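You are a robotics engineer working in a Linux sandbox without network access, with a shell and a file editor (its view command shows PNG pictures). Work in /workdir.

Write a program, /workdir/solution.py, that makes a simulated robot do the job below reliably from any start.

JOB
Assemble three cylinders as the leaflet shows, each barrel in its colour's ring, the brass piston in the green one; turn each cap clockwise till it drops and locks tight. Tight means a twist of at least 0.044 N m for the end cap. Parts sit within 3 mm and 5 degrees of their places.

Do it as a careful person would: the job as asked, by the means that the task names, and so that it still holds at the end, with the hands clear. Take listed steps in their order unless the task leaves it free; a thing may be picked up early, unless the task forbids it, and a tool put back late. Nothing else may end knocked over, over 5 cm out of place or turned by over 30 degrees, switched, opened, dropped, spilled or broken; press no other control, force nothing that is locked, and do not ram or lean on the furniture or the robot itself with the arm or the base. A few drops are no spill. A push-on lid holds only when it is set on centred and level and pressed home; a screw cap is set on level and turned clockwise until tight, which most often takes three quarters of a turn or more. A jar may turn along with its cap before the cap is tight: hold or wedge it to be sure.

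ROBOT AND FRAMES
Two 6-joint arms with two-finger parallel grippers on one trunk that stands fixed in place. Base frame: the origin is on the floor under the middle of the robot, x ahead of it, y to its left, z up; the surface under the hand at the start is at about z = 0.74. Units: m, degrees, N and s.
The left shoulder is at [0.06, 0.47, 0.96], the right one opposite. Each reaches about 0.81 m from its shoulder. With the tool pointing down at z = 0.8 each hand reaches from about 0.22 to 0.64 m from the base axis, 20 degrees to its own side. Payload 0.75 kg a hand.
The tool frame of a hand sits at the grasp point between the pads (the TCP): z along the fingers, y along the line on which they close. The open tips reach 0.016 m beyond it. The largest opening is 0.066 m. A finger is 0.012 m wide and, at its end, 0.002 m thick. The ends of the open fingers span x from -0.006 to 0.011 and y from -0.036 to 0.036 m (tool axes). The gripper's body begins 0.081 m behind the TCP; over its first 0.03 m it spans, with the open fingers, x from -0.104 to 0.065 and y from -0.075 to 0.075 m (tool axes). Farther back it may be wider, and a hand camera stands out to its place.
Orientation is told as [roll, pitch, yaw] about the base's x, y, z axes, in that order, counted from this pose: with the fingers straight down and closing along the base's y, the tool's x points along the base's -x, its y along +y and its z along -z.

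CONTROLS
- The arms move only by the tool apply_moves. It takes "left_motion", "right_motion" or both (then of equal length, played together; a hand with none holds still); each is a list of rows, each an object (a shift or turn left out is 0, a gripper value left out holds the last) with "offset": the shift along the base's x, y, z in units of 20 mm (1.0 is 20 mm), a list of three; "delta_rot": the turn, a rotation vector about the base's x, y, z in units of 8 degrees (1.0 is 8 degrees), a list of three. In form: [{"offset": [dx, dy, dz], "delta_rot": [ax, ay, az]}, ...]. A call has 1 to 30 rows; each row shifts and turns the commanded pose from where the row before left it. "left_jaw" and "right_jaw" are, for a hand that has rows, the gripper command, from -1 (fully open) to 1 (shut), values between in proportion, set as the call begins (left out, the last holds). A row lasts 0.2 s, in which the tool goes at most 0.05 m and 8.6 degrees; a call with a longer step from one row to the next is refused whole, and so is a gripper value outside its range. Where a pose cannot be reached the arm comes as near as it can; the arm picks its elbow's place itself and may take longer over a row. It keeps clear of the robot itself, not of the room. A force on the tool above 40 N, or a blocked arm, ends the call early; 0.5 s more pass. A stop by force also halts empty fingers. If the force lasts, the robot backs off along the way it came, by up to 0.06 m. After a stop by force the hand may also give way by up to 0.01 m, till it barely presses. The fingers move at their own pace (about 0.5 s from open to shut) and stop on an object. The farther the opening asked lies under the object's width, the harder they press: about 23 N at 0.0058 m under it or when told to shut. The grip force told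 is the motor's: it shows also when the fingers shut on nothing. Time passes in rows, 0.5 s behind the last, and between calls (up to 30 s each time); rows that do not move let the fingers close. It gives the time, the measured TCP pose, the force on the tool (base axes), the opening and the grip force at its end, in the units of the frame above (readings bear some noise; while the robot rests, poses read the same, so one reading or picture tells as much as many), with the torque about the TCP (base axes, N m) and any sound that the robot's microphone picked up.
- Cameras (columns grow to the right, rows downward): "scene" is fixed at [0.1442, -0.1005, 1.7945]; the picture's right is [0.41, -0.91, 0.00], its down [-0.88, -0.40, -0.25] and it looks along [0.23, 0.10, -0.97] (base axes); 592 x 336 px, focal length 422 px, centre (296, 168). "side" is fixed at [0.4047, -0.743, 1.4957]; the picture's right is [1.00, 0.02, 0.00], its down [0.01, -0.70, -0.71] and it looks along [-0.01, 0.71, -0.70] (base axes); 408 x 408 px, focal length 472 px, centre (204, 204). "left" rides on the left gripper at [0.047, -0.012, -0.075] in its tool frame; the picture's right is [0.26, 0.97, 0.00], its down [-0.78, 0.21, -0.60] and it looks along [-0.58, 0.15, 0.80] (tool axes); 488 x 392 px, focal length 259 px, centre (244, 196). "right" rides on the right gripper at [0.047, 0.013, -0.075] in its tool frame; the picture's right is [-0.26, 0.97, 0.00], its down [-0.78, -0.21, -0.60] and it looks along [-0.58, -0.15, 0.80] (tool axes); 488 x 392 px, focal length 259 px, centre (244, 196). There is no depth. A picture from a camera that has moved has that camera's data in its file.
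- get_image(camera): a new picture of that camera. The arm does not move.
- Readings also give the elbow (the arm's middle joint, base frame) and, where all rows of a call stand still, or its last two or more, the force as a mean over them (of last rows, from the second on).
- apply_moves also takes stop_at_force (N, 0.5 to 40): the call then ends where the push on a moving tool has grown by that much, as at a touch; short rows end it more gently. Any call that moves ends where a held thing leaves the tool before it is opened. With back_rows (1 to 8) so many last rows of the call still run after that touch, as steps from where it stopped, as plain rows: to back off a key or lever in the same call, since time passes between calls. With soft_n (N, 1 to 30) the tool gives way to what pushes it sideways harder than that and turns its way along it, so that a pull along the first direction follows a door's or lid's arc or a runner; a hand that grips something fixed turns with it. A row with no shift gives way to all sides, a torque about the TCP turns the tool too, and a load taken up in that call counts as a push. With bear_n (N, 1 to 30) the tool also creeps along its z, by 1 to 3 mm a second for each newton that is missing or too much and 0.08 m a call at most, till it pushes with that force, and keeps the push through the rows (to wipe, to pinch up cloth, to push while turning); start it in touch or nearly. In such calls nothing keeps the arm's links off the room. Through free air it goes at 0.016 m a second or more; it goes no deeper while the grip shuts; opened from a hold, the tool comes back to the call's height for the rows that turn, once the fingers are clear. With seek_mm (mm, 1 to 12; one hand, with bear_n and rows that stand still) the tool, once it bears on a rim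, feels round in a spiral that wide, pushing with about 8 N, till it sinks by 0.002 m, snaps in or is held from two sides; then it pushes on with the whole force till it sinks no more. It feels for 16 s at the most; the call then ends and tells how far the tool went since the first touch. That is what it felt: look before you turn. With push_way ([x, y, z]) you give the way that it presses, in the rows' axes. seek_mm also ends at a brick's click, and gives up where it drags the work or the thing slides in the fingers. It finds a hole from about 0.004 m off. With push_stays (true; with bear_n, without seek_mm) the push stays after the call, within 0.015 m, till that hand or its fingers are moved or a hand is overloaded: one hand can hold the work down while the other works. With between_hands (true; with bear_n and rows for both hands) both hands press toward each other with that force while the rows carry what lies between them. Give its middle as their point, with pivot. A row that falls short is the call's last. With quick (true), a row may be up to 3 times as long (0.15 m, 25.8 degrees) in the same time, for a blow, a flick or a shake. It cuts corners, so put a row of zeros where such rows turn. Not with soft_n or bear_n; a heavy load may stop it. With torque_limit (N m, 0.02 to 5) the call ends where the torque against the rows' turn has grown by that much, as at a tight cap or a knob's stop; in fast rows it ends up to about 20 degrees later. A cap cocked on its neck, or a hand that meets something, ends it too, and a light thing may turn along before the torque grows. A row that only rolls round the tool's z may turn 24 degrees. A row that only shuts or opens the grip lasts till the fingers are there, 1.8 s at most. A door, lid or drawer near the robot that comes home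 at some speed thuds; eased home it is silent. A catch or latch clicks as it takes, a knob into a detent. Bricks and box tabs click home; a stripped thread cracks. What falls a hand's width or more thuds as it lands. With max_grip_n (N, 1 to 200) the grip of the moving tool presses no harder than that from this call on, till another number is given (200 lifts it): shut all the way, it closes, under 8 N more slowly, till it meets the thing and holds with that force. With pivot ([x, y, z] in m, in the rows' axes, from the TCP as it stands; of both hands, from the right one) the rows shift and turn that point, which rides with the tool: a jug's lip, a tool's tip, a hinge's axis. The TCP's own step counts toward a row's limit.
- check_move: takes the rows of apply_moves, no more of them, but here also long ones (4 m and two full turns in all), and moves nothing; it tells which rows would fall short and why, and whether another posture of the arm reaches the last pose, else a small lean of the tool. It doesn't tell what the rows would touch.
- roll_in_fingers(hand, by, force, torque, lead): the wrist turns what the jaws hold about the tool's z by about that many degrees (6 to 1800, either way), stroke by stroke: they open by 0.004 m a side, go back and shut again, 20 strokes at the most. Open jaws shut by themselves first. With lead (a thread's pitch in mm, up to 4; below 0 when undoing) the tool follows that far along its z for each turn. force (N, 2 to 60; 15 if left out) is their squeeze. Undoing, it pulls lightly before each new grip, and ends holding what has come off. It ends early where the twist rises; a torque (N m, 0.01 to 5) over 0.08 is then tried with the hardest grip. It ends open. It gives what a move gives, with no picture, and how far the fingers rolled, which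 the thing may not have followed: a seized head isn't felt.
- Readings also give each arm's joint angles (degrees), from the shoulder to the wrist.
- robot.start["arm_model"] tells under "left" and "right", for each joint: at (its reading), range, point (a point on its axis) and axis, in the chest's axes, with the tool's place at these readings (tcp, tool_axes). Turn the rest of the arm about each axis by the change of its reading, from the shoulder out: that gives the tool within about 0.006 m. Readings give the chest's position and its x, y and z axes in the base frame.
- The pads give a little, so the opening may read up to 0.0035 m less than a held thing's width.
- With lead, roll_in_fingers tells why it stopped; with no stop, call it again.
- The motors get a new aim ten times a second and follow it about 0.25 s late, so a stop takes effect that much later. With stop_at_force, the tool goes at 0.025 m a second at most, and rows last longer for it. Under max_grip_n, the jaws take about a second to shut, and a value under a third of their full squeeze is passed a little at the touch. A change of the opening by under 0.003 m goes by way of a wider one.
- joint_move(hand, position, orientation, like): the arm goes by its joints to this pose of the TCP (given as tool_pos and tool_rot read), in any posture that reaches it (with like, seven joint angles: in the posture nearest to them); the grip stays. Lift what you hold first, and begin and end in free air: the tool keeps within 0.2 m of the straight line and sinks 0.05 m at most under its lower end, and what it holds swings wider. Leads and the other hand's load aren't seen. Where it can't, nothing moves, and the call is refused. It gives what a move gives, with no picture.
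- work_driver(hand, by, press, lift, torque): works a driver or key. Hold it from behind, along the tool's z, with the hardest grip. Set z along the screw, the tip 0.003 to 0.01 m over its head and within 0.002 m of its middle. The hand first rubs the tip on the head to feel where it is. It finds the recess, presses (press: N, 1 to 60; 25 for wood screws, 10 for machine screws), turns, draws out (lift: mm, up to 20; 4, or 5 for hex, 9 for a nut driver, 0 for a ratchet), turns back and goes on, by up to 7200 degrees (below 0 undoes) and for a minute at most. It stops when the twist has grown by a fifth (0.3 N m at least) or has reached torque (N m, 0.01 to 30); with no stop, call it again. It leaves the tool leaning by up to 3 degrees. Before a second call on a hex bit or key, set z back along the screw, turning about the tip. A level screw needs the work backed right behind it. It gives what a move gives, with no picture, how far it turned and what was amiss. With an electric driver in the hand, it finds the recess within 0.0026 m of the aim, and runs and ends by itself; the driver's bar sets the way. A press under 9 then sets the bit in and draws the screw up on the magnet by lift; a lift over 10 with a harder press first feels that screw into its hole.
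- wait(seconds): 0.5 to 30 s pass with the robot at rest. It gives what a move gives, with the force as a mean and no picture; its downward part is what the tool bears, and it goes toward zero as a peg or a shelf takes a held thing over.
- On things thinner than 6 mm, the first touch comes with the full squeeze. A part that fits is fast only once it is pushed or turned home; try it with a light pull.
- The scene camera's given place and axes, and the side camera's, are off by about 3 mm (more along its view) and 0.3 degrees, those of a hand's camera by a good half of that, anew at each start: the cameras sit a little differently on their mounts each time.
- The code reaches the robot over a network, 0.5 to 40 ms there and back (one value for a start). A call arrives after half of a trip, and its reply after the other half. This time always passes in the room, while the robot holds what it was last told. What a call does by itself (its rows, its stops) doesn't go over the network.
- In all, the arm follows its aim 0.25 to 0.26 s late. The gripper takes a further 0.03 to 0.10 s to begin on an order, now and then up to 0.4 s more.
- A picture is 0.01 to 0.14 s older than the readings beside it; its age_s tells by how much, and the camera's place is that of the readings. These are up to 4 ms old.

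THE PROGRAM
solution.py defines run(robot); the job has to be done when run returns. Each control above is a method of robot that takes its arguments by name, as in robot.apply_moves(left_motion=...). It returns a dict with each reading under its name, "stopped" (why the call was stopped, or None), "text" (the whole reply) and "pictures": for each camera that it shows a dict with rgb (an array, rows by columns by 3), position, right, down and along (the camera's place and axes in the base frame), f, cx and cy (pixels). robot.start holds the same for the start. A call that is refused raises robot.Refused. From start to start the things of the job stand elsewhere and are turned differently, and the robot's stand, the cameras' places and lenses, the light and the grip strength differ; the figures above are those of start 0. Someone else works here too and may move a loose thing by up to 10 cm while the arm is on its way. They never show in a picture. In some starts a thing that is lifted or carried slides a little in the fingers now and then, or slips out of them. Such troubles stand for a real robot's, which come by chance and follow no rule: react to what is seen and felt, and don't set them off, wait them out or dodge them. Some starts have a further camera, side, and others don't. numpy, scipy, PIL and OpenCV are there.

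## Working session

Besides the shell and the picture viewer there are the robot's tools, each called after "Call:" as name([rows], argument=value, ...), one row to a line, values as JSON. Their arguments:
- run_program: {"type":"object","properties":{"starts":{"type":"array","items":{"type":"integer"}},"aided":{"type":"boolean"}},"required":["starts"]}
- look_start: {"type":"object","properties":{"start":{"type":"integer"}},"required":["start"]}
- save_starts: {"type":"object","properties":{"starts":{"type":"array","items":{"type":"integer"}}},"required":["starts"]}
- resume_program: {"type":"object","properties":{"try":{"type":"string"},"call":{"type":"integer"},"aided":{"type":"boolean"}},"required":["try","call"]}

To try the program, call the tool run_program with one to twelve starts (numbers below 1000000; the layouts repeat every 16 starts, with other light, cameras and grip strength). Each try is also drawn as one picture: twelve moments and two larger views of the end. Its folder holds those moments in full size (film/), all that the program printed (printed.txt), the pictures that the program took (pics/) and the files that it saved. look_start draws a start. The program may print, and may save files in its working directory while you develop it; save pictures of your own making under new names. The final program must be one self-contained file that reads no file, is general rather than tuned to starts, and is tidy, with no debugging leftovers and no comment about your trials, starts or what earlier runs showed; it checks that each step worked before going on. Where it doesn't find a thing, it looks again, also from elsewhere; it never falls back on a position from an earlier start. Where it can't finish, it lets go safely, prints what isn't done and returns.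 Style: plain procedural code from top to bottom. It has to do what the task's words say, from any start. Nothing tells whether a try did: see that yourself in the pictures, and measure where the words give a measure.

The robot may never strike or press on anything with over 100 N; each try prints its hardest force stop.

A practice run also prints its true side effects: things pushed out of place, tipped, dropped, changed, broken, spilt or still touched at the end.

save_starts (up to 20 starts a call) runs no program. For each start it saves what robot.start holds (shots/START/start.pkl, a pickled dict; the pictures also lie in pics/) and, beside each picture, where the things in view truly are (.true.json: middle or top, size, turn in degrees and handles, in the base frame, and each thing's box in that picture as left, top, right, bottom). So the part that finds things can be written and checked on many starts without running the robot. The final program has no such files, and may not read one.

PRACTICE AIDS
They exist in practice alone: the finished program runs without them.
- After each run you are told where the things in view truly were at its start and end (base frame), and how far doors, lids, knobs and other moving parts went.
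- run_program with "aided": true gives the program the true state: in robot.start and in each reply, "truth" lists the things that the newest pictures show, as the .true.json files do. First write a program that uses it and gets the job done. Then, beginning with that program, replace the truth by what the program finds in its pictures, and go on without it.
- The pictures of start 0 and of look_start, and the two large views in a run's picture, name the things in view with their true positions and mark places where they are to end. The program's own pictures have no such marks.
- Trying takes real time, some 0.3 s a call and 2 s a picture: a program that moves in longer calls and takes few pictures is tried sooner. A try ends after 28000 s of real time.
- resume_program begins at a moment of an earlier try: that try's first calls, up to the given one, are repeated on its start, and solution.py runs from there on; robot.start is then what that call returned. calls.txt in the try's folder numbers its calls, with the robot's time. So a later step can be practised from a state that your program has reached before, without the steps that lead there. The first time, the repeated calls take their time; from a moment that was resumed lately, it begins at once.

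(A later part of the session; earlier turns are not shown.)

View /workdir/v/scene0.png

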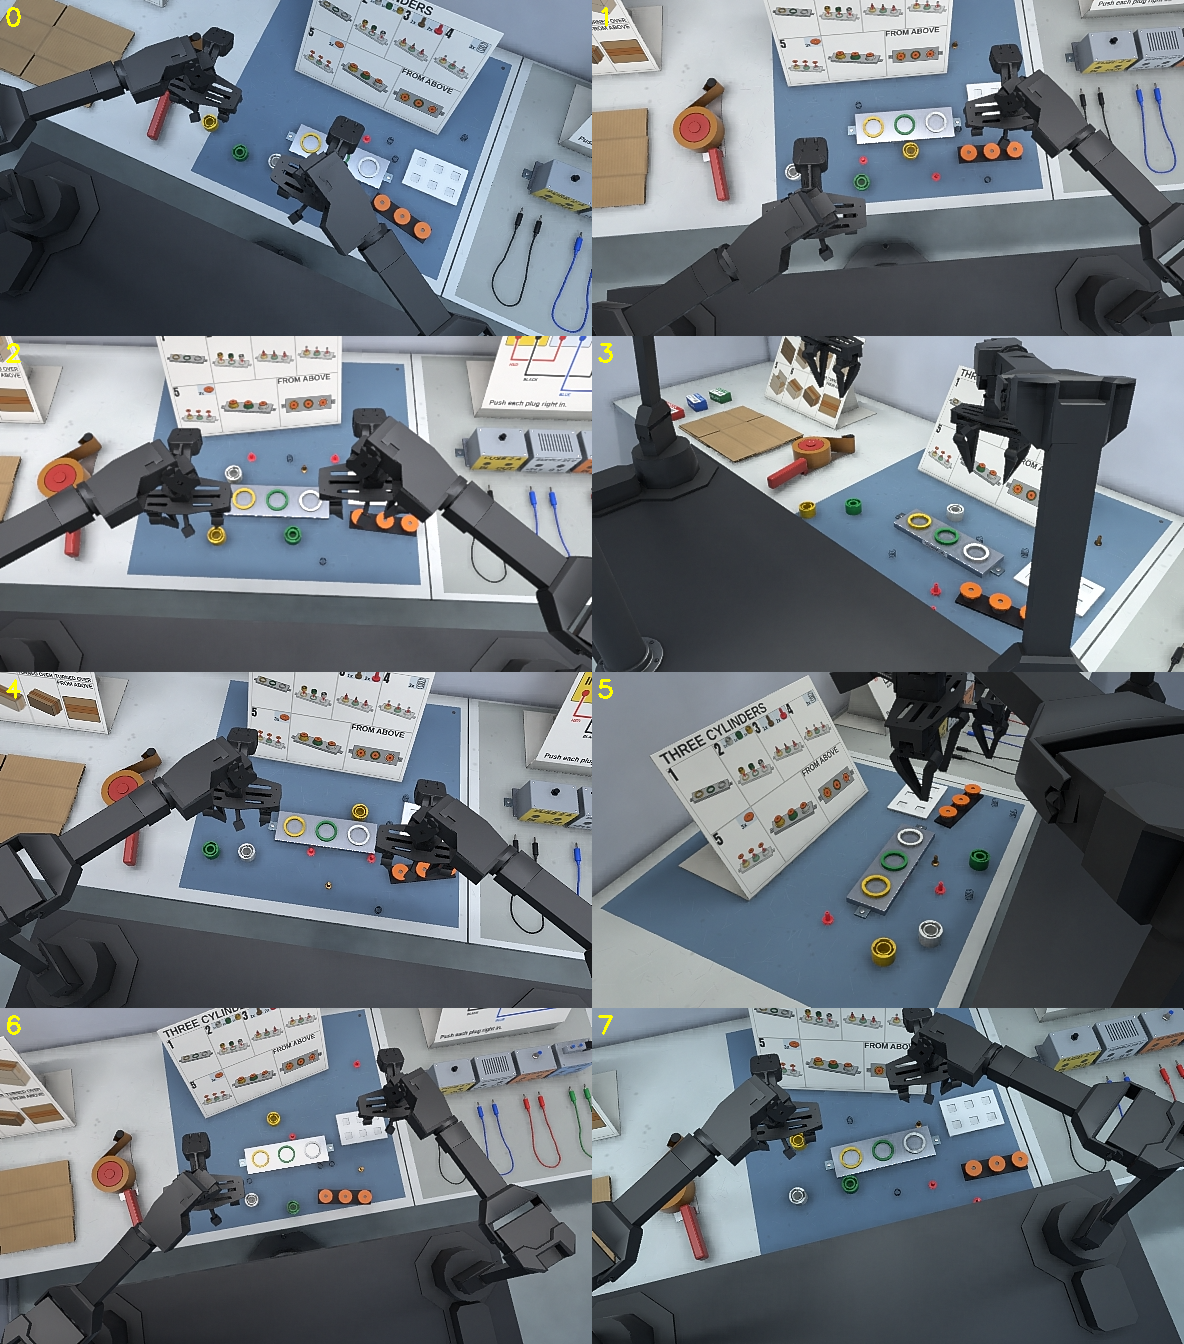

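View /workdir/v/scene1.png

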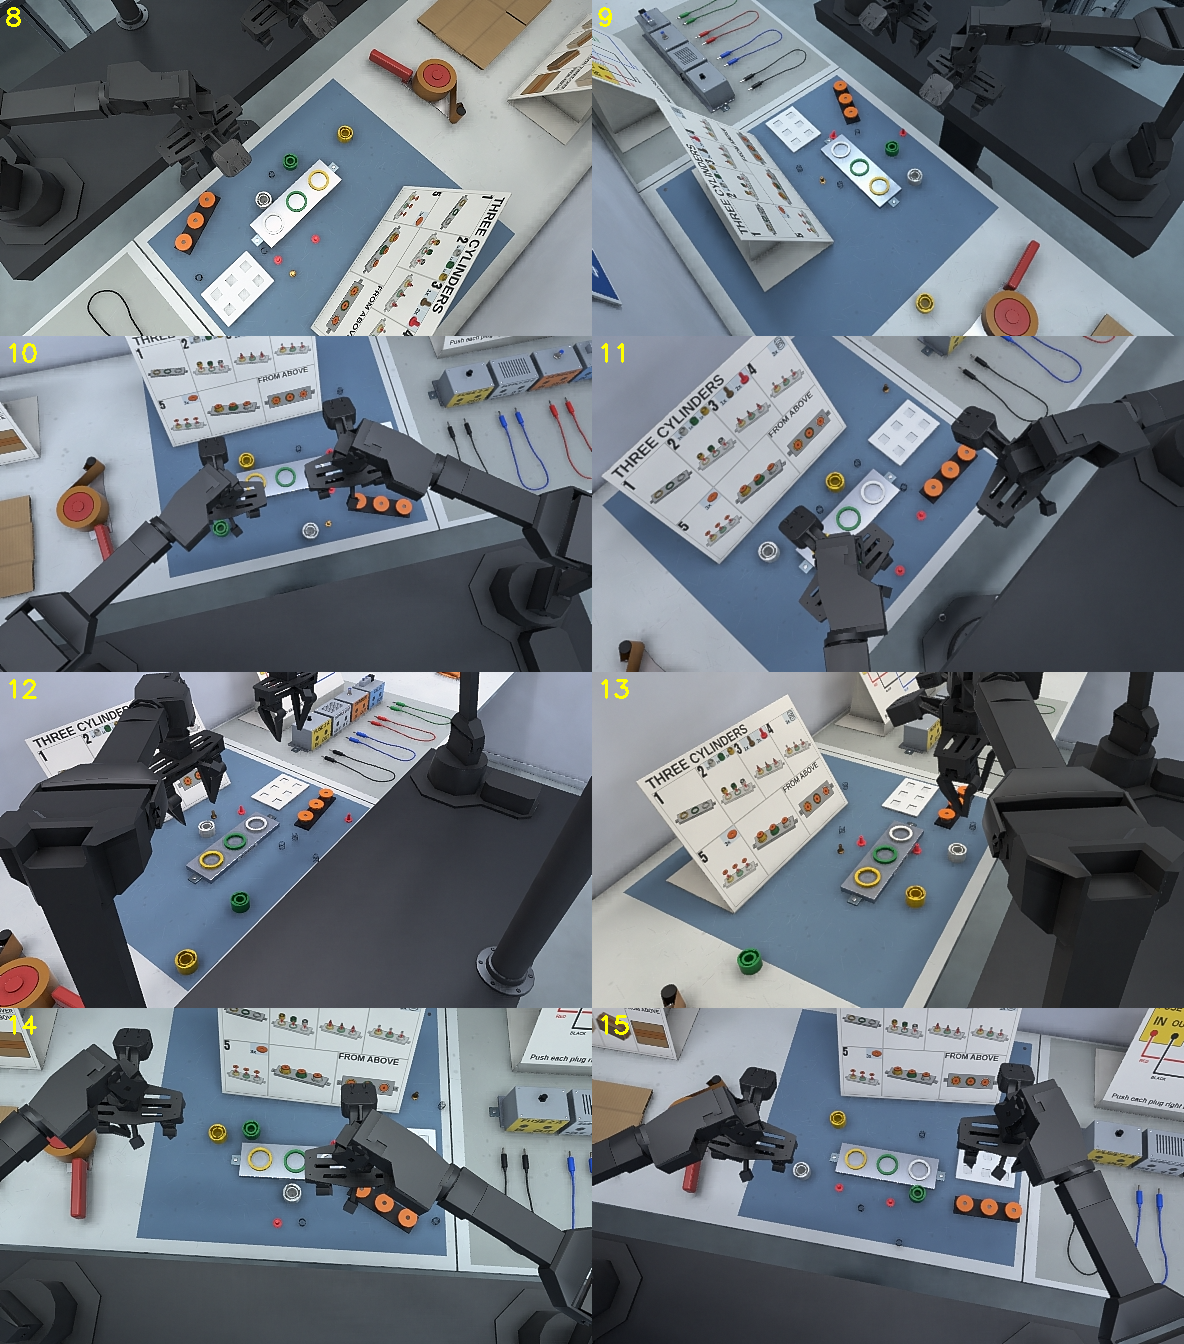

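```bash
cd /workdir; cat > dev/base0.py <<'E'
import numpy as np, cv2, pickle, time
from scipy.spatial.transform import Rotation as Rot
D0=np.diag([-1.,1,-1])
def rpy2R(r): return Rot.from_euler('xyz',r,degrees=True).as_matrix()@D0
def pose(r,h): return np.array(r[h+'_tool_pos']), rpy2R(r[h+'_tool_rot'])
def rows_to(p0,R0,p1,R1,step=0.04,ang=8):
    rv=Rot.from_matrix(R1@R0.T).as_rotvec(degrees=True)
    n=int(max(1,np.ceil(np.linalg.norm(p1-p0)/step),np.ceil(np.linalg.norm(rv)/ang)))
    return [{'offset':list((p1-p0)/n/0.02),'delta_rot':list(rv/n/8)} for _ in range(n)]
E
cat dev/base0.py > solution.py; cat >> solution.py <<'E'
def run(robot):
    r=robot.start
    cmd={h:pose(r,h) for h in ('left','right')}
    def go(h,p,rpy,**k):
        p=np.array(p,float);R=rpy2R(rpy)
        t=time.time()
        r=robot.apply_moves(**{h+'_motion':rows_to(*cmd[h],p,R)},**k)
        cmd[h]=(p,R)
        print('GO',h,p,rpy,'->',r[h+'_tool_pos'],r[h+'_tool_rot'],r[h+'_force'],r[h+'_torque'],r[h+'_joint angles'],r['stopped'],list(r['pictures']),r['time_s'],round(time.time()-t,2))
        return r
    r=go('left',[0.3,0.35,1.0],[0,0,0]); print(r['text']); print(r.keys())
    go('right',[0.45,-0.05,1.02],[0,0,0]); r=robot.get_image(camera='right'); print(r['text'],r.keys())
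    go('right',[0.58,0.0,1.02],[0,-15,0]); robot.get_image(camera='right')
    go('right',[0.63,-0.06,0.98],[0,-15,0]); robot.get_image(camera='right')
    go('right',[0.63,0.08,0.98],[0,-15,0]); robot.get_image(camera='right')
    go('right',[0.58,0.08,0.88],[0,-15,0]); robot.get_image(camera='right')
    go('right',[0.58,-0.06,0.88],[0,-15,0]); robot.get_image(camera='right')
    for p in ([0.47,-0.07],[0.388,0.06],[0.389,-0.115],[0.331,-0.089],[0.398,-0.223],[0.522,-0.215]):
        go('right',p+[0.86],[0,0,0]); robot.get_image(camera='right')
        go('right',p+[0.81],[0,0,0]); r=robot.get_image(camera='right')
        go('right',p+[0.86],[0,0,0])
    print(r.get('truth'))
    go('right',[0.3,-0.45,1.0],[0,0,0]); r=robot.get_image(camera='scene');print(r.get('truth'))
E
```

```text
(no output)
```

Call:
run_program(starts=[0], aided=true)

```text
start 0: the program ran to its end; ended at 31 s after 45 calls; force stops 0; side effects: none; picture: runs/002_start0/film.png
truly, at the start (base frame, m): wide-bore barrel middle [0.414, 0.263, 0.752], turned 66.0 degrees; large piston middle [0.331, -0.089, 0.751], turned -131.0 degrees; coil spring middle [0.522, -0.215, 0.748], turned 28.0 degrees; narrow-bore barrel middle [0.373, 0.155, 0.752], turned 6.0 degrees; small piston middle [0.389, -0.115, 0.751], turned -68.0 degrees; coil spring middle [0.65, -0.359, 0.748], turned 99.0 degrees; wide-bore barrel middle [0.388, 0.06, 0.752], turned 67.0 degrees; large piston middle [0.544, -0.128, 0.751], turned 85.0 degrees; coil spring middle [0.563, -0.186, 0.748], turned -47.0 degrees; end cap middle [0.398, -0.223, 0.764], turned -102.0 degrees; end cap middle [0.386, -0.28, 0.764], turned -67.0 degrees; end cap middle [0.374, -0.337, 0.764], turned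 -32.0 degrees; red tape gun middle [0.459, 0.419, 0.769], turned 10.0 degrees; cap stand middle [0.386, -0.28, 0.752], turned -102.0 degrees
truly, at the end (base frame, m): wide-bore barrel middle [0.414, 0.263, 0.752], turned 66.0 degrees; large piston middle [0.331, -0.089, 0.751], turned -131.0 degrees; coil spring middle [0.522, -0.215, 0.748], turned 28.0 degrees; narrow-bore barrel middle [0.373, 0.155, 0.752], turned 6.0 degrees; small piston middle [0.389, -0.115, 0.751], turned -68.0 degrees; coil spring middle [0.65, -0.359, 0.748], turned 99.0 degrees; wide-bore barrel middle [0.388, 0.06, 0.752], turned 67.0 degrees; large piston middle [0.544, -0.128, 0.751], turned 85.0 degrees; coil spring middle [0.563, -0.186, 0.748], turned -47.0 degrees; end cap middle [0.398, -0.223, 0.764], turned -102.0 degrees; end cap middle [0.386, -0.28, 0.764], turned -67.0 degrees; end cap middle [0.374, -0.337, 0.764], turned -32.0 degrees; red tape gun middle [0.459, 0.419, 0.769], turned 10.0 degrees; black lead middle [0.378, -0.575, 0.743]; blue lead middle [0.378, -0.725, 0.743]; brown carton right wall middle [0.445, 0.65, 0.744], turned to 2.0 degrees (shut 90.0, open 0.0)
truly, parts that move: brown carton right wall turns from 90 (shut) to 0 (open) degrees: 2 at the start, 2 to 2 on the way, 2 at the end; brown carton back bottom flap turns from 90 (shut) to 0 (open) degrees: 0 at the start, 0 to 0 on the way, 0 at the end
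[-48.0, -32.2, 0.0, 124.7, -9.7, 99.0, -48.6] None [] 30.5 1.12
[{'name': 'wide-bore barrel', 'centre': [0.414, 0.263, 0.752], 'size': [0.04, 0.04, 0.025], 'yaw': 66.0, 'tilt': 0, 'foot_top_z': [0.74, 0.765]}, {'name': 'large piston', 'centre': [0.331, -0.089, 0.751], 'size': [0.02, 0.02, 0.022], 'yaw': -131.0, 'tilt': 0, 'foot_top_z': [0.74, 0.762]}, {'name': 'coil spring', 'centre': [0.522, -0.215, 0.748], 'size': [0.015, 0.015, 0.016], 'yaw': 28.0, 'tilt': 0, 'foot_top_z': [0.74, 0.756]}, {'name': 'narrow-bore barrel', 'centre': [0.373, 0.155, 0.752], 'size': [0.04, 0.04, 0.025], 'yaw': 6.0, 'tilt': 0, 'foot_top_z': [0.74, 0.765]}, {'name': 'small piston', 'centre': [0.389, -0.115, 0.751], 'size': [0.016, 0.016, 0.022], 'yaw': -68.0, 'tilt': 0, 'foot_top_z': [0.74, 0.762]}, {'name': 'coil spring', 'centre': [0.65, -0.359, 0.748], 'size': [0.015, 0.015, 0.016], 'yaw': 99.0, 'tilt': 0, 'foot_top_z': [0.74, 0.756]}, {'name': 'wide-bore barrel', 'centre': [0.388, 0.06, 0.752], 'size': [0.04, 0.04, 0.025], 'yaw': 67.0, 'tilt': 0, 'foot_top_z': [0.74, 0.765]}, {'name': 'large piston', 'centre': [0.544, -0.128, 0.751], 'size': [0.02, 0.02, 0.022], 'yaw': 85.0, 'tilt': 0, 'foot_top_z': [0.74, 0.762]}, {'name': 'coil spring', 'centre': [0.563, -0.186, 0.748], 'size': [0.015, 0.015, 0.016], 'yaw': -47.0, 'tilt': 0, 'foot_top_z': [0.74, 0.756]}, {'name': 'end cap', 'centre': [0.398, -0.223, 0.764], 'size': [0.04, 0.04, 0.008], 'yaw': -102.0, 'tilt': 0, 'foot_top_z': [0.76, 0.768]}, {'name': 'end cap', 'centre': [0.386, -0.28, 0.764], 'size': [0.04, 0.04, 0.008], 'yaw': -67.0, 'tilt': 0, 'foot_top_z': [0.76, 0.768]}, {'name': 'end cap', 'centre': [0.374, -0.337, 0.764], 'size': [0.04, 0.04, 0.008], 'yaw': -32.0, 'tilt': 0, 'foot_top_z': [0.76, 0.768]}, {'name': 'red tape gun', 'centre':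 [0.459, 0.419, 0.769], 'size': [0.307, 0.125, 0.058], 'yaw': 10.0, 'tilt': 0, 'foot_top_z': [0.74, 0.798], 'handles': [[0.37, 0.386, 0.769]]}, {'name': 'black lead', 'centre': [0.378, -0.575, 0.743], 'corners': [[0.478, -0.599, 0.746], [0.478, -0.551, 0.746], [0.307, -0.552, 0.742], [0.303, -0.603, 0.742]], 'top_z': 0.746}, {'name': 'blue lead', 'centre': [0.378, -0.725, 0.743], 'corners': [[0.478, -0.749, 0.746], [0.478, -0.701, 0.746], [0.307, -0.695, 0.742], [0.304, -0.751, 0.742]], 'top_z': 0.746}, {'name': 'brown carton right wall', 'centre': [0.445, 0.65, 0.744], 'moves': 'turns', 'axis': [-1.0, 0.0, 0.0], 'pivot': [0.445, 0.725, 0.743], 'now': 2.0, 'shut_open': [90.0, 0.0]}]
```

```bash
cd /workdir; ls runs/002_start0 runs/002_start0/*/; cut -c1-400 runs/002_start0/printed.txt; head -20 runs/002_start0/calls.txt
```

```text
runs/002_start0:
calls.txt
film
film.png
pics
printed.txt
solution.py

runs/002_start0/film/:
00_0s.png
01_5s.png
02_5s.png
03_11s.png
04_17s.png
05_17s.png
06_23s.png
07_23s.png
08_28s.png
09_30s.png
10_30s.png
11_31s.png

runs/002_start0/pics/:
000_left.json
000_left.png
000_right.json
000_right.png
000_scene.json
000_scene.png
000_side.json
000_side.png
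003_right.json
003_right.png
005_right.json
005_right.png
008_right.json
008_right.png
010_right.json
010_right.png
012_right.json
012_right.png
014_right.json
014_right.png
016_right.json
016_right.png
019_right.json
019_right.png
022_right.json
022_right.png
024_right.json
024_right.png
028_right.json
028_right.png
030_right.json
030_right.png
033_right.json
033_right.png
035_right.json
035_right.png
039_right.json
039_right.png
041_right.json
041_right.png
044_right.json
044_right.png
046_right.json
046_right.png
050_scene.json
050_scene.png
GO left [0.3  0.35 1.  ] [0, 0, 0] -> [0.2999, 0.3467, 1.0042] [-0.3, 0.0, 0.3] [1.7, -1.3, -0.6] [0.02, -0.02, 0.02] [27.1, -15.8, 0.0, 117.5, 0.3, 78.2, 27.2] None [] 1.6 0.56
time_s: 1.6
left_tool_pos: [0.2999, 0.3467, 1.0042]
left_tool_rot: [-0.3, 0.0, 0.3]
left_force: [1.7, -1.3, -0.6]
left_torque: [0.02, -0.02, 0.02]
left_grip_width: 0.0659
left_grip_force: 0.0
left_joint angles: [27.1, -15.8, 0.0, 117.5, 0.3, 78.2, 27.2]
left_elbow: [0.0388, 0.4809, 1.2657]
right_tool_pos: [0.2762, -0.0825, 1.0788]
right_tool_rot: [-0.9, 0.8, 0.3]
right_force: [0.1, 0.4, -0.2]
right_torque: [-0.04, -0.02, 0.0]
right_grip_width: 0.0655
right_grip_force: 0.0
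right_joint angles: [60.8, 18.7, 0.0, 61.0, 0.3, 101.5, 60.4]
right_elbow: [0.1343, -0.3377, 1.2232]
left joints allow a turn about the tool's z of: [200.0, -140.0]
chest position: [0.0001, -0.0001, 0.9601]
chest axes: [[1.0, 0.0, 0.0], [0.0, 1.0, 0.0], [0.0, 0.0, 1.0]]
dict_keys(['stopped', 'text', 'time_s', 'left_tool_pos', 'left_tool_rot', 'left_force', 'left_torque', 'left_grip_width', 'left_grip_force', 'left_joint angles', 'left_elbow', 'right_tool_pos', 'right_tool_rot', 'right_force', 'right_torque', 'right_grip_width', 'right_grip_force', 'right_joint angles', 'right_elbow', "left joints allow a turn about the tool's z of", 'chest position', 'chest axes'
GO right [ 0.45 -0.05  1.02] [0, 0, 0] -> [0.4112, -0.0591, 1.0315] [0.0, 0.4, -0.1] [-1.0, -1.0, 0.0] [-0.07, 0.01, -0.07] [49.4, 51.1, 0.0, 13.3, 0.4, 115.9, 49.6] None [] 3.4 0.82
taken dict_keys(['stopped', 'text', 'taken', 'truth', 'pictures'])
GO right [0.58 0.   1.02] [0, -15, 0] -> [0.4132, -0.0573, 1.0279] [0.1, 0.2, -0.1] [0.2, 0.8, 0.4] [-0.04, 0.06, 0.0] [49.4, 51.3, 0.0, 13.7, 0.3, 115.1, 49.5] None [] 4.3 0.38
GO right [ 0.63 -0.06  0.98] [0, -15, 0] -> [0.4648, -0.1188, 0.9783] [-0.6, 0.8, -0.3] [7.0, 5.0, 1.5] [0.0, 0.03, -0.02] [40.9, 40.7, 0.0, 43.7, 0.1, 96.6, 41.2] None [] 5.4 0.57
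GO right [0.63 0.08 0.98] [0, -15, 0] -> [0.462, -0.0801, 0.9896] [0.0, 0.0, 0.5] [-3.6, -3.1, -0.3] [0.07, -0.01, 0.05] [44.1, 54.1, 0.0, 16.1, 0.1, 109.9, 43.7] None [] 6.4 0.5
GO right [0.58 0.08 0.88] [0, -15, 0] -> [0.4121, -0.0793, 0.8815] [-0.7, 0.6, 0.2] [5.1, 4.6, -0.3] [0.01, 0.05, 0.04] [48.0, 39.8, 0.0, 63.9, 0.0, 77.2, 47.7] None [] 7.9 0.51
GO right [ 0.58 -0.06  0.88] [0, -15, 0] -> [0.4128, -0.219, 0.8882] [-0.2, 0.4, -0.2] [3.6, 1.8, -0.6] [-0.07, 0.02, 0.0] [35.4, 21.2, 0.0, 94.4, 0.1, 64.8, 35.5] None [] 9.2 0.55
GO right [ 0.47 -0.07  0.86] [0, 0, 0] -> [0.3053, -0.2283, 0.8708] [-0.2, 14.8, -0.3] [3.4, 2.3, -1.6] [-0.04, -0.03, -0.05] [39.2, 15.1, 0.0, 109.5, 10.1, 67.4, 34.6] None [] 10.4 0.38
GO right [ 0.47 -0.07  0.81] [0, 0, 0] -> [0.3037, -0.2288, 0.828] [0.5, 14.3, -0.3] [1.0, 0.2, 1.2] [-0.04, -0.02, -0.03] [39.2, 19.4, 0.0, 112.8, 11.0, 59.1, 32.9] None [] 11.3 0.44
GO right [ 0.47 -0.07  0.86] [0, 0, 0] -> [0.297, -0.233, 0.8679] [-0.2, 15.6, -0.1] [-1.0, 0.1, -2.5] [0.05, -0.01, 0.03] [39.3, 14.4, 0.0, 111.4, 10.5, 66.9, 34.1] None [] 12.3 0.41
GO right [0.388 0.06  0.86 ] [0, 0, 0] -> [0.2191, -0.1037, 0.8739] [0.0, 14.4, 0.1] [-1.2, -4.0, -0.5] [0.02, -0.06, 0.07] [60.3, 21.0, 0.0, 99.4, 13.5, 67.6, 54.1] None [] 13.6 0.48
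GO right [0.388 0.06  0.81 ] [0, 0, 0] -> [0.222, -0.0983, 0.8281] [0.5, 14.1, -0.1] [-0.8, 1.1, 1.0] [-0.07, -0.01, -0.03] [60.3, 26.3, 0.0, 100.7, 14.4, 60.4, 52.5] None [] 14.6 0.38
GO right [0.388 0.06  0.86 ] [0, 0, 0] -> [0.2185, -0.1035, 0.8646] [-1.0, 15.1, -0.2] [-0.4, -0.2, -2.4] [0.05, 0.0, 0.01] [60.3, 22.5, 0.0, 99.0, 13.7, 67.5, 54.1] None [] 15.5 0.58
GO right [ 0.389 -0.115  0.86 ] [0, 0, 0] -> [0.2221, -0.2744, 0.875] [0.2, 14.8, -0.3] [2.1, 2.1, -0.1] [-0.01, 0.04, -0.06] [42.4, -0.3, 0.0, 130.1, 11.6, 61.5, 36.1] None [] 17.0 0.79
GO right [ 0.389 -0.115  0.81 ] [0, 0, 0] -> [0.2218, -0.2758, 0.8293] [0.7, 14.1, 0.0] [0.3, -0.3, 1.8] [-0.04, 0.08, -0.02] [42.3, 6.0, 0.0, 133.7, 12.9, 51.1, 33.2] None [] 18.0 0.51
GO right [ 0.389 -0.115  0.86 ] [0, 0, 0] -> [0.2176, -0.279, 0.8708] [-0.1, 15.2, 0.0] [-0.6, 0.0, -1.8] [0.01, -0.03, 0.02] [42.3, -0.3, 0.0, 131.3, 11.7, 60.9, 35.5] None [] 18.9 0.32
GO right [ 0.331 -0.089  0.86 ] [0, 0, 0] -> [0.1654, -0.2511, 0.8743] [0.1, 14.5, 0.2] [1.9, 2.1, -0.4] [-0.06, -0.01, 0.1] [54.6, -3.6, 0.0, 134.3, 13.9, 58.6, 46.2] None [] 19.9 0.35
GO right [ 0.331 -0.089  0.81 ] [0, 0, 0] -> [0.1664, -0.2489, 0.8532] [0.8, 14.0, -0.4] [0.3, 0.9, 1.6] [-0.05, -0.01, -0.03] [54.7, -0.5, 0.0, 135.9, 15.0, 53.1, 45.2] None [] 20.8 0.43
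GO right [ 0.331 -0.089  0.86 ] [0, 0, 0] -> [0.1624, -0.2534, 0.8959] [-0.3, 14.9, 0.0] [-0.5, -0.4, -1.7] [0.05, -0.03, 0.0] [54.7, -6.8, 0.0, 132.8, 13.4, 63.7, 47.7] None [] 21.7 0.5
GO right [ 0.398 -0.223  0.86 ] [0, 0, 0] -> [0.2315, -0.3819, 0.9015] [0.8, 14.6, -0.2] [2.4, 0.1, -1.0] [0.07, -0.04, -0.06] [21.0, -12.9, 0.0, 137.6, 6.4, 68.8, 18.2] None [] 23.1 0.67
GO right [ 0.398 -0.223  0.81 ] [0, 0, 0] -> [0.2332, -0.3827, 0.855] [0.8, 14.1, 0.1] [1.1, 0.6, 0.8] [-0.03, 0.03, -0.03] [20.9, -5.8, 0.0, 141.7, 6.8, 57.2, 16.5] None [] 24.0 0.55
GO right [ 0.398 -0.223  0.86 ] [0, 0, 0] -> [0.2275, -0.3841, 0.899] [0.6, 15.3, 0.3] [0.0, -0.1, -1.9] [0.02, 0.0, 0.04] [20.9, -12.8, 0.0, 138.3, 6.3, 68.8, 17.6] None [] 25.0 0.35
GO right [ 0.522 -0.215  0.86 ] [0, 0, 0] -> [0.3517, -0.3729, 0.9005] [0.7, 14.9, -0.1] [-2.1, -0.6, -0.7] [0.03, -0.03, -0.1] [15.4, 7.8, 0.0, 113.5, 4.9, 73.0, 13.5] None [] 26.3 0.56
GO right [ 0.522 -0.215  0.81 ] [0, 0, 0] -> [0.3574, -0.3723, 0.8549] [0.8, 14.3, 0.0] [0.5, -0.6, 1.7] [-0.05, 0.01, -0.01] [15.3, 13.4, 0.0, 115.8, 5.0, 64.5, 12.7] None [] 27.2 0.46
GO right [ 0.522 -0.215  0.86 ] [0, 0, 0] -> [0.3525, -0.3733, 0.8951] [0.6, 15.9, 0.5] [-0.1, 0.2, -1.5] [0.06, 0.0, 0.0] [15.3, 9.1, 0.0, 113.1, 4.8, 73.2, 12.9] None [] 28.2 0.5
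[{'name': 'wide-bore barrel', 'centre': [0.414, 0.263, 0.752], 'size': [0.04, 0.04, 0.025], 'yaw': 66.0, 'tilt': 0, 'foot_top_z': [0.74, 0.765]}, {'name': 'large piston', 'centre': [0.331, -0.089, 0.751], 'size': [0.02, 0.02, 0.022], 'yaw': -131.0, 'tilt': 0, 'foot_top_z': [0.74, 0.762]}, {'name': 'coil spring', 'centre': [0.522, -0.215, 0.748], 'size': [0.015, 0.015, 0.016], 'yaw': 28.0, 'tilt': 
GO right [ 0.3  -0.45  1.  ] [0, 0, 0] -> [0.136, -0.6039, 1.0396] [2.1, 14.8, 0.2] [-0.4, 0.7, -1.9] [-0.01, -0.06, -0.03] [-48.0, -32.2, 0.0, 124.7, -9.7, 99.0, -48.6] None [] 30.5 1.12
[{'name': 'wide-bore barrel', 'centre': [0.414, 0.263, 0.752], 'size': [0.04, 0.04, 0.025], 'yaw': 66.0, 'tilt': 0, 'foot_top_z': [0.74, 0.765]}, {'name': 'large piston', 'centre': [0.331, -0.089, 0.751], 'size': [0.02, 0.02, 0.022], 'yaw': -131.0, 'tilt': 0, 'foot_top_z': [0.74, 0.762]}, {'name': 'coil spring', 'centre': [0.522, -0.215, 0.748], 'size': [0.015, 0.015, 0.016], 'yaw': 28.0, 'tilt': 
1 1.6 s apply_moves
2 3.4 s apply_moves
3 3.4 s get_image
4 4.3 s apply_moves
5 4.3 s get_image
6 5.4 s apply_moves
7 5.4 s get_image
8 6.4 s apply_moves
9 6.5 s get_image
10 7.9 s apply_moves
11 7.9 s get_image
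12 9.2 s apply_moves
13 9.3 s get_image
14 10.4 s apply_moves
15 10.4 s get_image
16 11.3 s apply_moves
17 11.4 s get_image
18 12.3 s apply_moves
19 13.6 s apply_moves
20 13.6 s get_image
```

View /workdir/runs/002_start0/film.png

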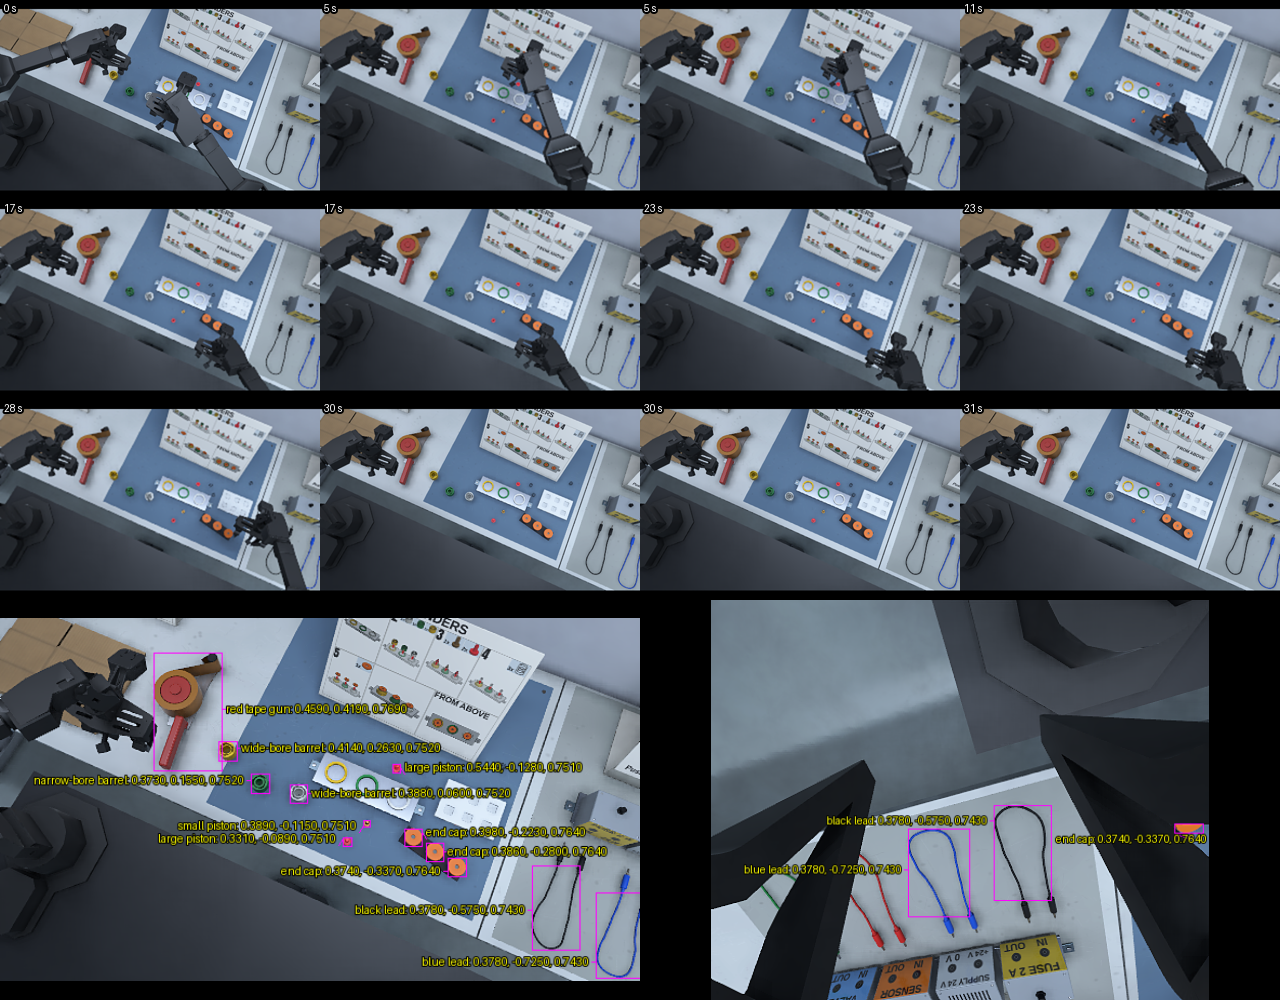

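```bash
cd /workdir; cat > dev/base0.py <<'E'
import numpy as np, cv2, pickle, time
from scipy.spatial.transform import Rotation as Rot
D0=np.diag([-1.,1,-1])
SH={'left':np.array([0.06,0.47,0.96]),'right':np.array([0.06,-0.47,0.96])}
L1,L2,L3,BEND=0.30585,0.300,0.1997,np.radians(11.227)
def rx(a): c,s=np.cos(a),np.sin(a); return np.array([[1,0,0],[0,c,-s],[0,s,c]])
def ry(a): c,s=np.cos(a),np.sin(a); return np.array([[c,0,s],[0,1,0],[-s,0,c]])
def rz(a): c,s=np.cos(a),np.sin(a); return np.array([[c,-s,0],[s,c,0],[0,0,1]])
def fk(h,q):
    A=rz(q[0]); F=A@ry(q[1]+q[2]); R=F@rz(q[3])@ry(q[4])@rz(q[5])
    return SH[h]+L1*(A@ry(q[1]+BEND))[:,2]+L2*F[:,2]+L3*R[:,2],R
def ik(h,p,R):
    w=p-L3*R[:,2]-SH[h]; d=np.linalg.norm(w)
    c=(d*d-L1*L1-L2*L2)/(2*L1*L2)
    if abs(c)>1: return None
    e=np.arccos(c); q0=np.arctan2(w[1],w[0])
    q1=np.arctan2(np.hypot(w[0],w[1]),w[2])-np.arctan2(L2*np.sin(e),L1+L2*c)-BEND
    q2=e+BEND
    W=(rz(q0)@ry(q1+q2)).T@R
    return np.array([q0,q1,q2,np.arctan2(W[1,2],W[0,2]),np.arccos(np.clip(W[2,2],-1,1)),np.arctan2(W[2,1],-W[2,0])])
def rpy2R(r): return Rot.from_euler('xyz',r,degrees=True).as_matrix()@D0
def pose(r,h): return np.array(r[h+'_tool_pos']), rpy2R(r[h+'_tool_rot'])
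def ori(yaw,tilt): return rz(np.radians(yaw))@ry(np.radians(180-tilt))
def azim(h,p): return np.degrees(np.arctan2(p[1]-SH[h][1],p[0]-SH[h][0]))
def rows_to(p0,R0,p1,R1,step=0.04,ang=8):
    rv=Rot.from_matrix(R1@R0.T).as_rotvec(degrees=True)
    n=int(max(1,np.ceil(np.linalg.norm(p1-p0)/step),np.ceil(np.linalg.norm(rv)/ang)))
    return [{'offset':list((p1-p0)/n/0.02),'delta_rot':list(rv/n/8)} for _ in range(n)]
E
cat > dev/t1.py <<'E'
from base0 import *
np.set_printoptions(precision=2,suppress=True)
for s in range(4):
    d=pickle.load(open(f'../shots/{s}/start.pkl','rb'))
    for h in SH:
        m=d['arm_model'][h]; P=np.array(m['point'])
        print(h,np.degrees(ik(h,*pose(d,h))),m['at'],np.linalg.norm(P[3]-P[1]).round(4),np.linalg.norm(P[5]-P[3]).round(4),np.linalg.norm(m['tcp']-P[5]).round(4))
E
cd dev; python3 t1.py; cd ..
cat dev/base0.py > solution.py; cat >> solution.py <<'E'
def run(robot):
    np.set_printoptions(precision=2,suppress=True,linewidth=200)
    r=robot.start
    cmd={h:pose(r,h) for h in ('left','right')}
    log=[]
    def go(h,p,yaw,tilt,pic=True,**k):
        p=np.array(p,float);R=ori(azim(h,p) if yaw is None else yaw,tilt)
        q=ik(h,p,R)
        if q is None or q[2]<np.radians(22): print('skip',p,yaw,tilt); return
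        r=robot.apply_moves(**{h+'_motion':rows_to(*cmd[h],p,R)},**k)
        cmd[h]=(p,R)
        print('GO',h,p*1000,yaw,tilt,'err',(pose(r,h)[0]-p)*1000,np.degrees(ik(h,*pose(r,h))-q),r[h+'_force'],r['stopped'],r['time_s'])
        if pic:
            im=robot.get_image(camera=h); log.append((h,r,im))
        return r
    go('left',[0.3,0.35,1.0],0,0,False)
    go('right',[0.45,-0.1,0.98],20,25)
    go('right',[0.56,-0.08,0.96],20,40)
    go('right',[0.60,-0.08,0.93],20,40)
    go('right',[0.58,-0.02,0.93],35,45)
    go('right',[0.56,-0.08,0.87],20,35)
    for p,t in (([0.47,-0.05],20),([0.388,0.06],20),([0.389,-0.115],0),([0.331,-0.089],0),([0.398,-0.223],0),([0.522,-0.215],0)):
        go('right',p+[0.85],None,t)
        go('right',p+[0.80],None,t)
        if t==0 and p[0]!=0.398: go('right',p+[0.775],None,t)
        if p[0]==0.398:
            robot.get_image(camera='side');robot.get_image(camera='scene')
        go('right',p+[0.85],None,t,False)
    pickle.dump(log,open('log.pkl','wb'))
E
```

```text
left [-42.05  13.51  83.77   0.07  83.99 -41.75] [42.05, 13.49, 0.0, 83.81, -0.03, 83.95, 41.69] 0.3058 0.2999 0.1997
right [ 60.72  18.7   61.04   0.12 101.47  60.44] [60.76, 18.74, 0.0, 60.99, 0.1, 101.5, 60.41] 0.3059 0.3 0.1997
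left [-60.29  15.15  69.18  -0.11  96.89 -60.09] [60.28, 15.17, 0.0, 69.16, 0.12, 96.94, 60.09] 0.3059 0.2999 0.1997
right [31.11 17.48 81.22 -0.09 82.51 30.92] [31.11, 17.54, 0.0, 81.13, -0.03, 82.58, 30.85] 0.3059 0.3 0.1997
left [-51.11  13.25  84.29  -0.05  83.66 -50.9 ] [51.07, 13.24, 0.0, 84.33, 0.12, 83.67, 50.83] 0.3059 0.3001 0.1997
right [51.38 13.99 71.92  0.04 95.15 50.98] [51.36, 14.1, 0.0, 71.77, 0.12, 95.24, 50.94] 0.3059 0.3 0.1997
left [-50.51   9.47  75.82  -0.04  95.91 -50.21] [50.53, 9.48, 0.0, 75.78, 0.03, 95.98, 50.23] 0.3059 0.3 0.1997
right [42.23 14.21 84.35  0.01 82.65 42.03] [42.23, 14.23, 0.0, 84.31, 0.01, 82.7, 41.92] 0.3059 0.3 0.1997
```

Call:
run_program(starts=[0], aided=true)

```text
start 0: the program ran to its end; ended at 29 s after 49 calls; force stops 0; side effects: none; picture: runs/003_start0/film.png
truly, at the start (base frame, m): wide-bore barrel middle [0.414, 0.263, 0.752], turned 66.0 degrees; large piston middle [0.331, -0.089, 0.751], turned -131.0 degrees; coil spring middle [0.522, -0.215, 0.748], turned 28.0 degrees; narrow-bore barrel middle [0.373, 0.155, 0.752], turned 6.0 degrees; small piston middle [0.389, -0.115, 0.751], turned -68.0 degrees; coil spring middle [0.65, -0.359, 0.748], turned 99.0 degrees; wide-bore barrel middle [0.388, 0.06, 0.752], turned 67.0 degrees; large piston middle [0.544, -0.128, 0.751], turned 85.0 degrees; coil spring middle [0.563, -0.186, 0.748], turned -47.0 degrees; end cap middle [0.398, -0.223, 0.764], turned -102.0 degrees; end cap middle [0.386, -0.28, 0.764], turned -67.0 degrees; end cap middle [0.374, -0.337, 0.764], turned -32.0 degrees; red tape gun middle [0.459, 0.419, 0.769], turned 10.0 degrees; cap stand middle [0.386, -0.28, 0.752], turned -102.0 degrees
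truly, at the end (base frame, m): wide-bore barrel middle [0.414, 0.263, 0.752], turned 66.0 degrees; large piston middle [0.331, -0.089, 0.751], turned -131.0 degrees; coil spring middle [0.522, -0.215, 0.748], turned 28.0 degrees; narrow-bore barrel middle [0.373, 0.155, 0.752], turned 6.0 degrees; small piston middle [0.389, -0.115, 0.751], turned -68.0 degrees; coil spring middle [0.65, -0.359, 0.748], turned 99.0 degrees; wide-bore barrel middle [0.388, 0.06, 0.752], turned 67.0 degrees; large piston middle [0.544, -0.128, 0.751], turned 85.0 degrees; coil spring middle [0.563, -0.186, 0.748], turned -47.0 degrees; end cap middle [0.398, -0.223, 0.764], turned -102.0 degrees; end cap middle [0.386, -0.28, 0.764], turned -67.0 degrees; end cap middle [0.374, -0.337, 0.764], turned -32.0 degrees; small parts tray middle [0.52, -0.325, 0.744], turned -90.0 degrees; cap stand middle [0.386, -0.28, 0.752], turned -102.0 degrees; leaflet middle [0.735, -0.088, 0.873], turned -92.0 degrees; red tape gun middle [0.459, 0.419, 0.769], turned 10.0 degrees
truly, parts that move: brown carton right wall turns from 90 (shut) to 0 (open) degrees: 2 at the start, 2 to 2 on the way, 2 at the end; brown carton back bottom flap turns from 90 (shut) to 0 (open) degrees: 0 at the start, 0 to 0 on the way, 0 at the end; brown carton right bottom flap turns from 90 (shut) to 0 (open) degrees: -0 at the start, -0 to -0 on the way, -0 at the end
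 [-0.55  0.67  0.99  1.41 -0.16 -1.1 ] [0.5, 2.1, -0.6] None 9.1
GO right [470. -50. 800.] None 20 err [-1.1 -2.6  3.2] [-0.55 -0.75  0.76  1.98  0.11 -1.82] [-0.7, 1.6, 0.2] None 10.1
GO right [470. -50. 850.] None 20 err [ -6.6  -7.2 -19.5] [-0.54  0.95  1.75  1.99 -0.48 -1.86] [0.0, -0.8, -2.4] None 11.0
GO right [388.  60. 850.] None 20 err [-7.2 -3.5 -2.8] [-0.01 -0.83  1.95  1.53 -0.2  -1.02] [-3.5, -5.2, 0.2] None 12.4
GO right [388.  60. 800.] None 20 err [-5.2 -0.1  3.5] [-0.05 -0.78  0.76  1.84  0.33 -1.2 ] [0.2, 0.8, 1.7] None 13.4
GO right [388.  60. 850.] None 20 err [ -7.2  -5.  -21.8] [-0.15  1.51  0.86  1.77  0.25 -1.19] [-1.1, 0.7, -2.1] None 14.3
GO right [ 389. -115.  850.] None 0 err [-1.7 -0.8 -6.8] [-0.37  1.03 -0.39  1.21  0.57 -0.8 ] [3.4, 3.4, -1.2] None 15.9
GO right [ 389. -115.  800.] None 0 err [-1.4 -0.9  5.6] [-0.36 -0.84  0.35  1.18  0.51 -1.11] [0.4, 0.8, 1.7] None 16.8
GO right [ 389. -115.  775.] None 0 err [-2.5 -1.3  5.9] [-0.38 -1.08  0.76  1.47  0.34 -1.36] [0.3, -0.2, 1.6] None 17.6
GO right [ 389. -115.  850.] None 0 err [ -7.7  -6.  -12. ] [-0.39  0.61  1.5   1.53 -0.09 -1.37] [-0.5, 0.2, -1.6] None 18.5
GO right [331. -89. 850.] None 0 err [-1.9 -4.4 -7.2] [-0.64  0.65  0.44  1.34  0.23 -1.28] [3.0, 3.6, -0.8] None 19.4
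GO right [331. -89. 800.] None 0 err [-0.9 -2.9  4.6] [-0.59 -1.    0.83  1.34  0.09 -1.28] [0.4, 1.0, 1.3] None 20.4
GO right [331. -89. 775.] None 0 err [-1.4 -3.4  6.1] [-0.58 -1.3   1.09  1.4   0.13 -1.36] [0.3, 0.5, 1.4] None 21.1
GO right [331. -89. 850.] None 0 err [ -5.9  -8.3 -10.3] [-0.52  0.31  1.72  1.34 -0.22 -1.17] [0.8, -0.5, -1.9] None 22.1
GO right [ 398. -223.  850.] None 0 err [-3.  -2.9 -3.1] [-0.6   0.34  0.16  1.3   0.72 -1.15] [3.9, 2.7, -0.5] None 23.4
GO right [ 398. -223.  800.] None 0 err [-1.8 -2.1  7.7] [-0.66 -1.37  0.58  1.58  0.71 -1.63] [1.0, 0.6, 1.3] None 24.3
GO right [ 398. -223.  850.] None 0 err [-6.2 -4.4 -6.9] [-0.61  0.49  0.81  1.52  0.43 -1.58] [0.3, -0.6, -3.1] None 25.3
GO right [ 522. -215.  850.] None 0 err [-7.5 -2.7 -0.9] [-0.28 -1.14  2.3   1.15 -0.54 -1.26] [-4.2, -3.4, 0.7] None 26.7
GO right [ 522. -215.  800.] None 0 err [-2.  -0.1  5.8] [-0.28 -0.96  0.64  1.1   0.24 -1.15] [0.5, 0.4, 1.5] None 27.6
GO right [ 522. -215.  775.] None 0 err [-2.4 -0.6  5.6] [-0.31 -1.09  0.96  1.13  0.04 -1.25] [1.2, 0.3, 1.2] None 28.4
GO right [ 522. -215.  850.] None 0 err [ -7.5  -3.3 -13.6] [-0.37  0.79  1.31  1.24 -0.08 -1.17] [-0.8, -1.1, -1.5] None 29.3
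```

```bash
cd /workdir; head -8 runs/003_start0/printed.txt; ls runs/003_start0/pics/*.png; cat > dev/m.py <<'E'
import sys,cv2,numpy as np,os
# m.py out cols scale rot files...
out,cols,sc,rot=sys.argv[1],int(sys.argv[2]),float(sys.argv[3]),int(sys.argv[4])
ims=[]
for f in sys.argv[5:]:
    crop=None
    if ':' in f: f,c=f.split(':'); crop=[int(x) for x in c.split(',')]
    im=cv2.imread(f)
    if crop: im=im[crop[1]:crop[3],crop[0]:crop[2]]
    if rot: im=im[::-1,::-1]
    im=cv2.resize(im,None,fx=sc,fy=sc,interpolation=cv2.INTER_CUBIC if sc>1 else cv2.INTER_AREA)
    cv2.putText(im,os.path.basename(f)[:-4],(3,14),0,0.5,(0,255,255),1)
    ims.append(im)
H=max(i.shape[0] for i in ims);W=max(i.shape[1] for i in ims)
rows=(len(ims)+cols-1)//cols
M=np.zeros((rows*H,cols*W,3),np.uint8)
for k,i in enumerate(ims): M[k//cols*H:k//cols*H+i.shape[0],k%cols*W:k%cols*W+i.shape[1]]=i
cv2.imwrite(out,M)
E
P=runs/003_start0/pics; F=($(ls $P/*_right.png)); python3 dev/m.py v/a.png 2 1.6 1 ${F[@]:2:4}; python3 dev/m.py v/b.png 4 1 0 ${F[@]:6:16}
```

```text
GO left [ 300.  350. 1000.] 0 0 err [ 0.1 -3.3  4.4] [-0.42  0.03 -0.89 -0.27  0.72 -0.66] [1.7, -1.4, -0.7] None 1.6
GO right [ 450. -100.  980.] 20 25 err [-4.4 -2.1  5.5] [-0.11 -1.18  0.69  1.03  0.31 -0.38] [0.1, 0.2, 0.9] None 3.3
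GO right [560. -80. 960.] 20 40 err [-6.1 -3.8 -4.4] [-0.28 -0.88  1.74  1.94 -0.01 -1.67] [-4.0, -3.4, 0.6] None 4.4
GO right [600. -80. 930.] 20 40 err [-4.9 -3.8 -6.5] [-0.33 -0.67  1.9   1.67 -0.34 -1.38] [-4.5, -4.1, 0.3] None 5.4
GO right [580. -20. 930.] 35 45 err [-4.5 -4.7 -6.2] [-0.38 -0.7   1.84  2.14  0.01 -1.95] [-4.6, -4.1, 0.3] None 6.4
GO right [560. -80. 870.] 20 35 err [ -5.5   0.4 -16.1] [ 0.08  1.    0.83  1.2  -0.73 -1.26] [3.7, 3.5, -1.4] None 7.8
GO right [470. -50. 850.] None 20 err [ -2.9  -5.7 -12.6] [-0.55  0.67  0.99  1.41 -0.16 -1.1 ] [0.5, 2.1, -0.6] None 9.1
GO right [470. -50. 800.] None 20 err [-1.1 -2.6  3.2] [-0.55 -0.75  0.76  1.98  0.11 -1.82] [-0.7, 1.6, 0.2] None 10.1
runs/003_start0/pics/000_left.png
runs/003_start0/pics/000_right.png
runs/003_start0/pics/000_scene.png
runs/003_start0/pics/000_side.png
runs/003_start0/pics/003_right.png
runs/003_start0/pics/005_right.png
runs/003_start0/pics/008_right.png
runs/003_start0/pics/010_right.png
runs/003_start0/pics/012_right.png
runs/003_start0/pics/014_right.png
runs/003_start0/pics/016_right.png
runs/003_start0/pics/020_right.png
runs/003_start0/pics/022_right.png
runs/003_start0/pics/025_right.png
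runs/003_start0/pics/028_right.png
runs/003_start0/pics/030_right.png
runs/003_start0/pics/033_right.png
runs/003_start0/pics/035_right.png
runs/003_start0/pics/037_right.png
runs/003_start0/pics/041_right.png
runs/003_start0/pics/043_right.png
runs/003_start0/pics/044_side.png
runs/003_start0/pics/045_scene.png
runs/003_start0/pics/048_right.png
runs/003_start0/pics/050_right.png
runs/003_start0/pics/052_right.png
```

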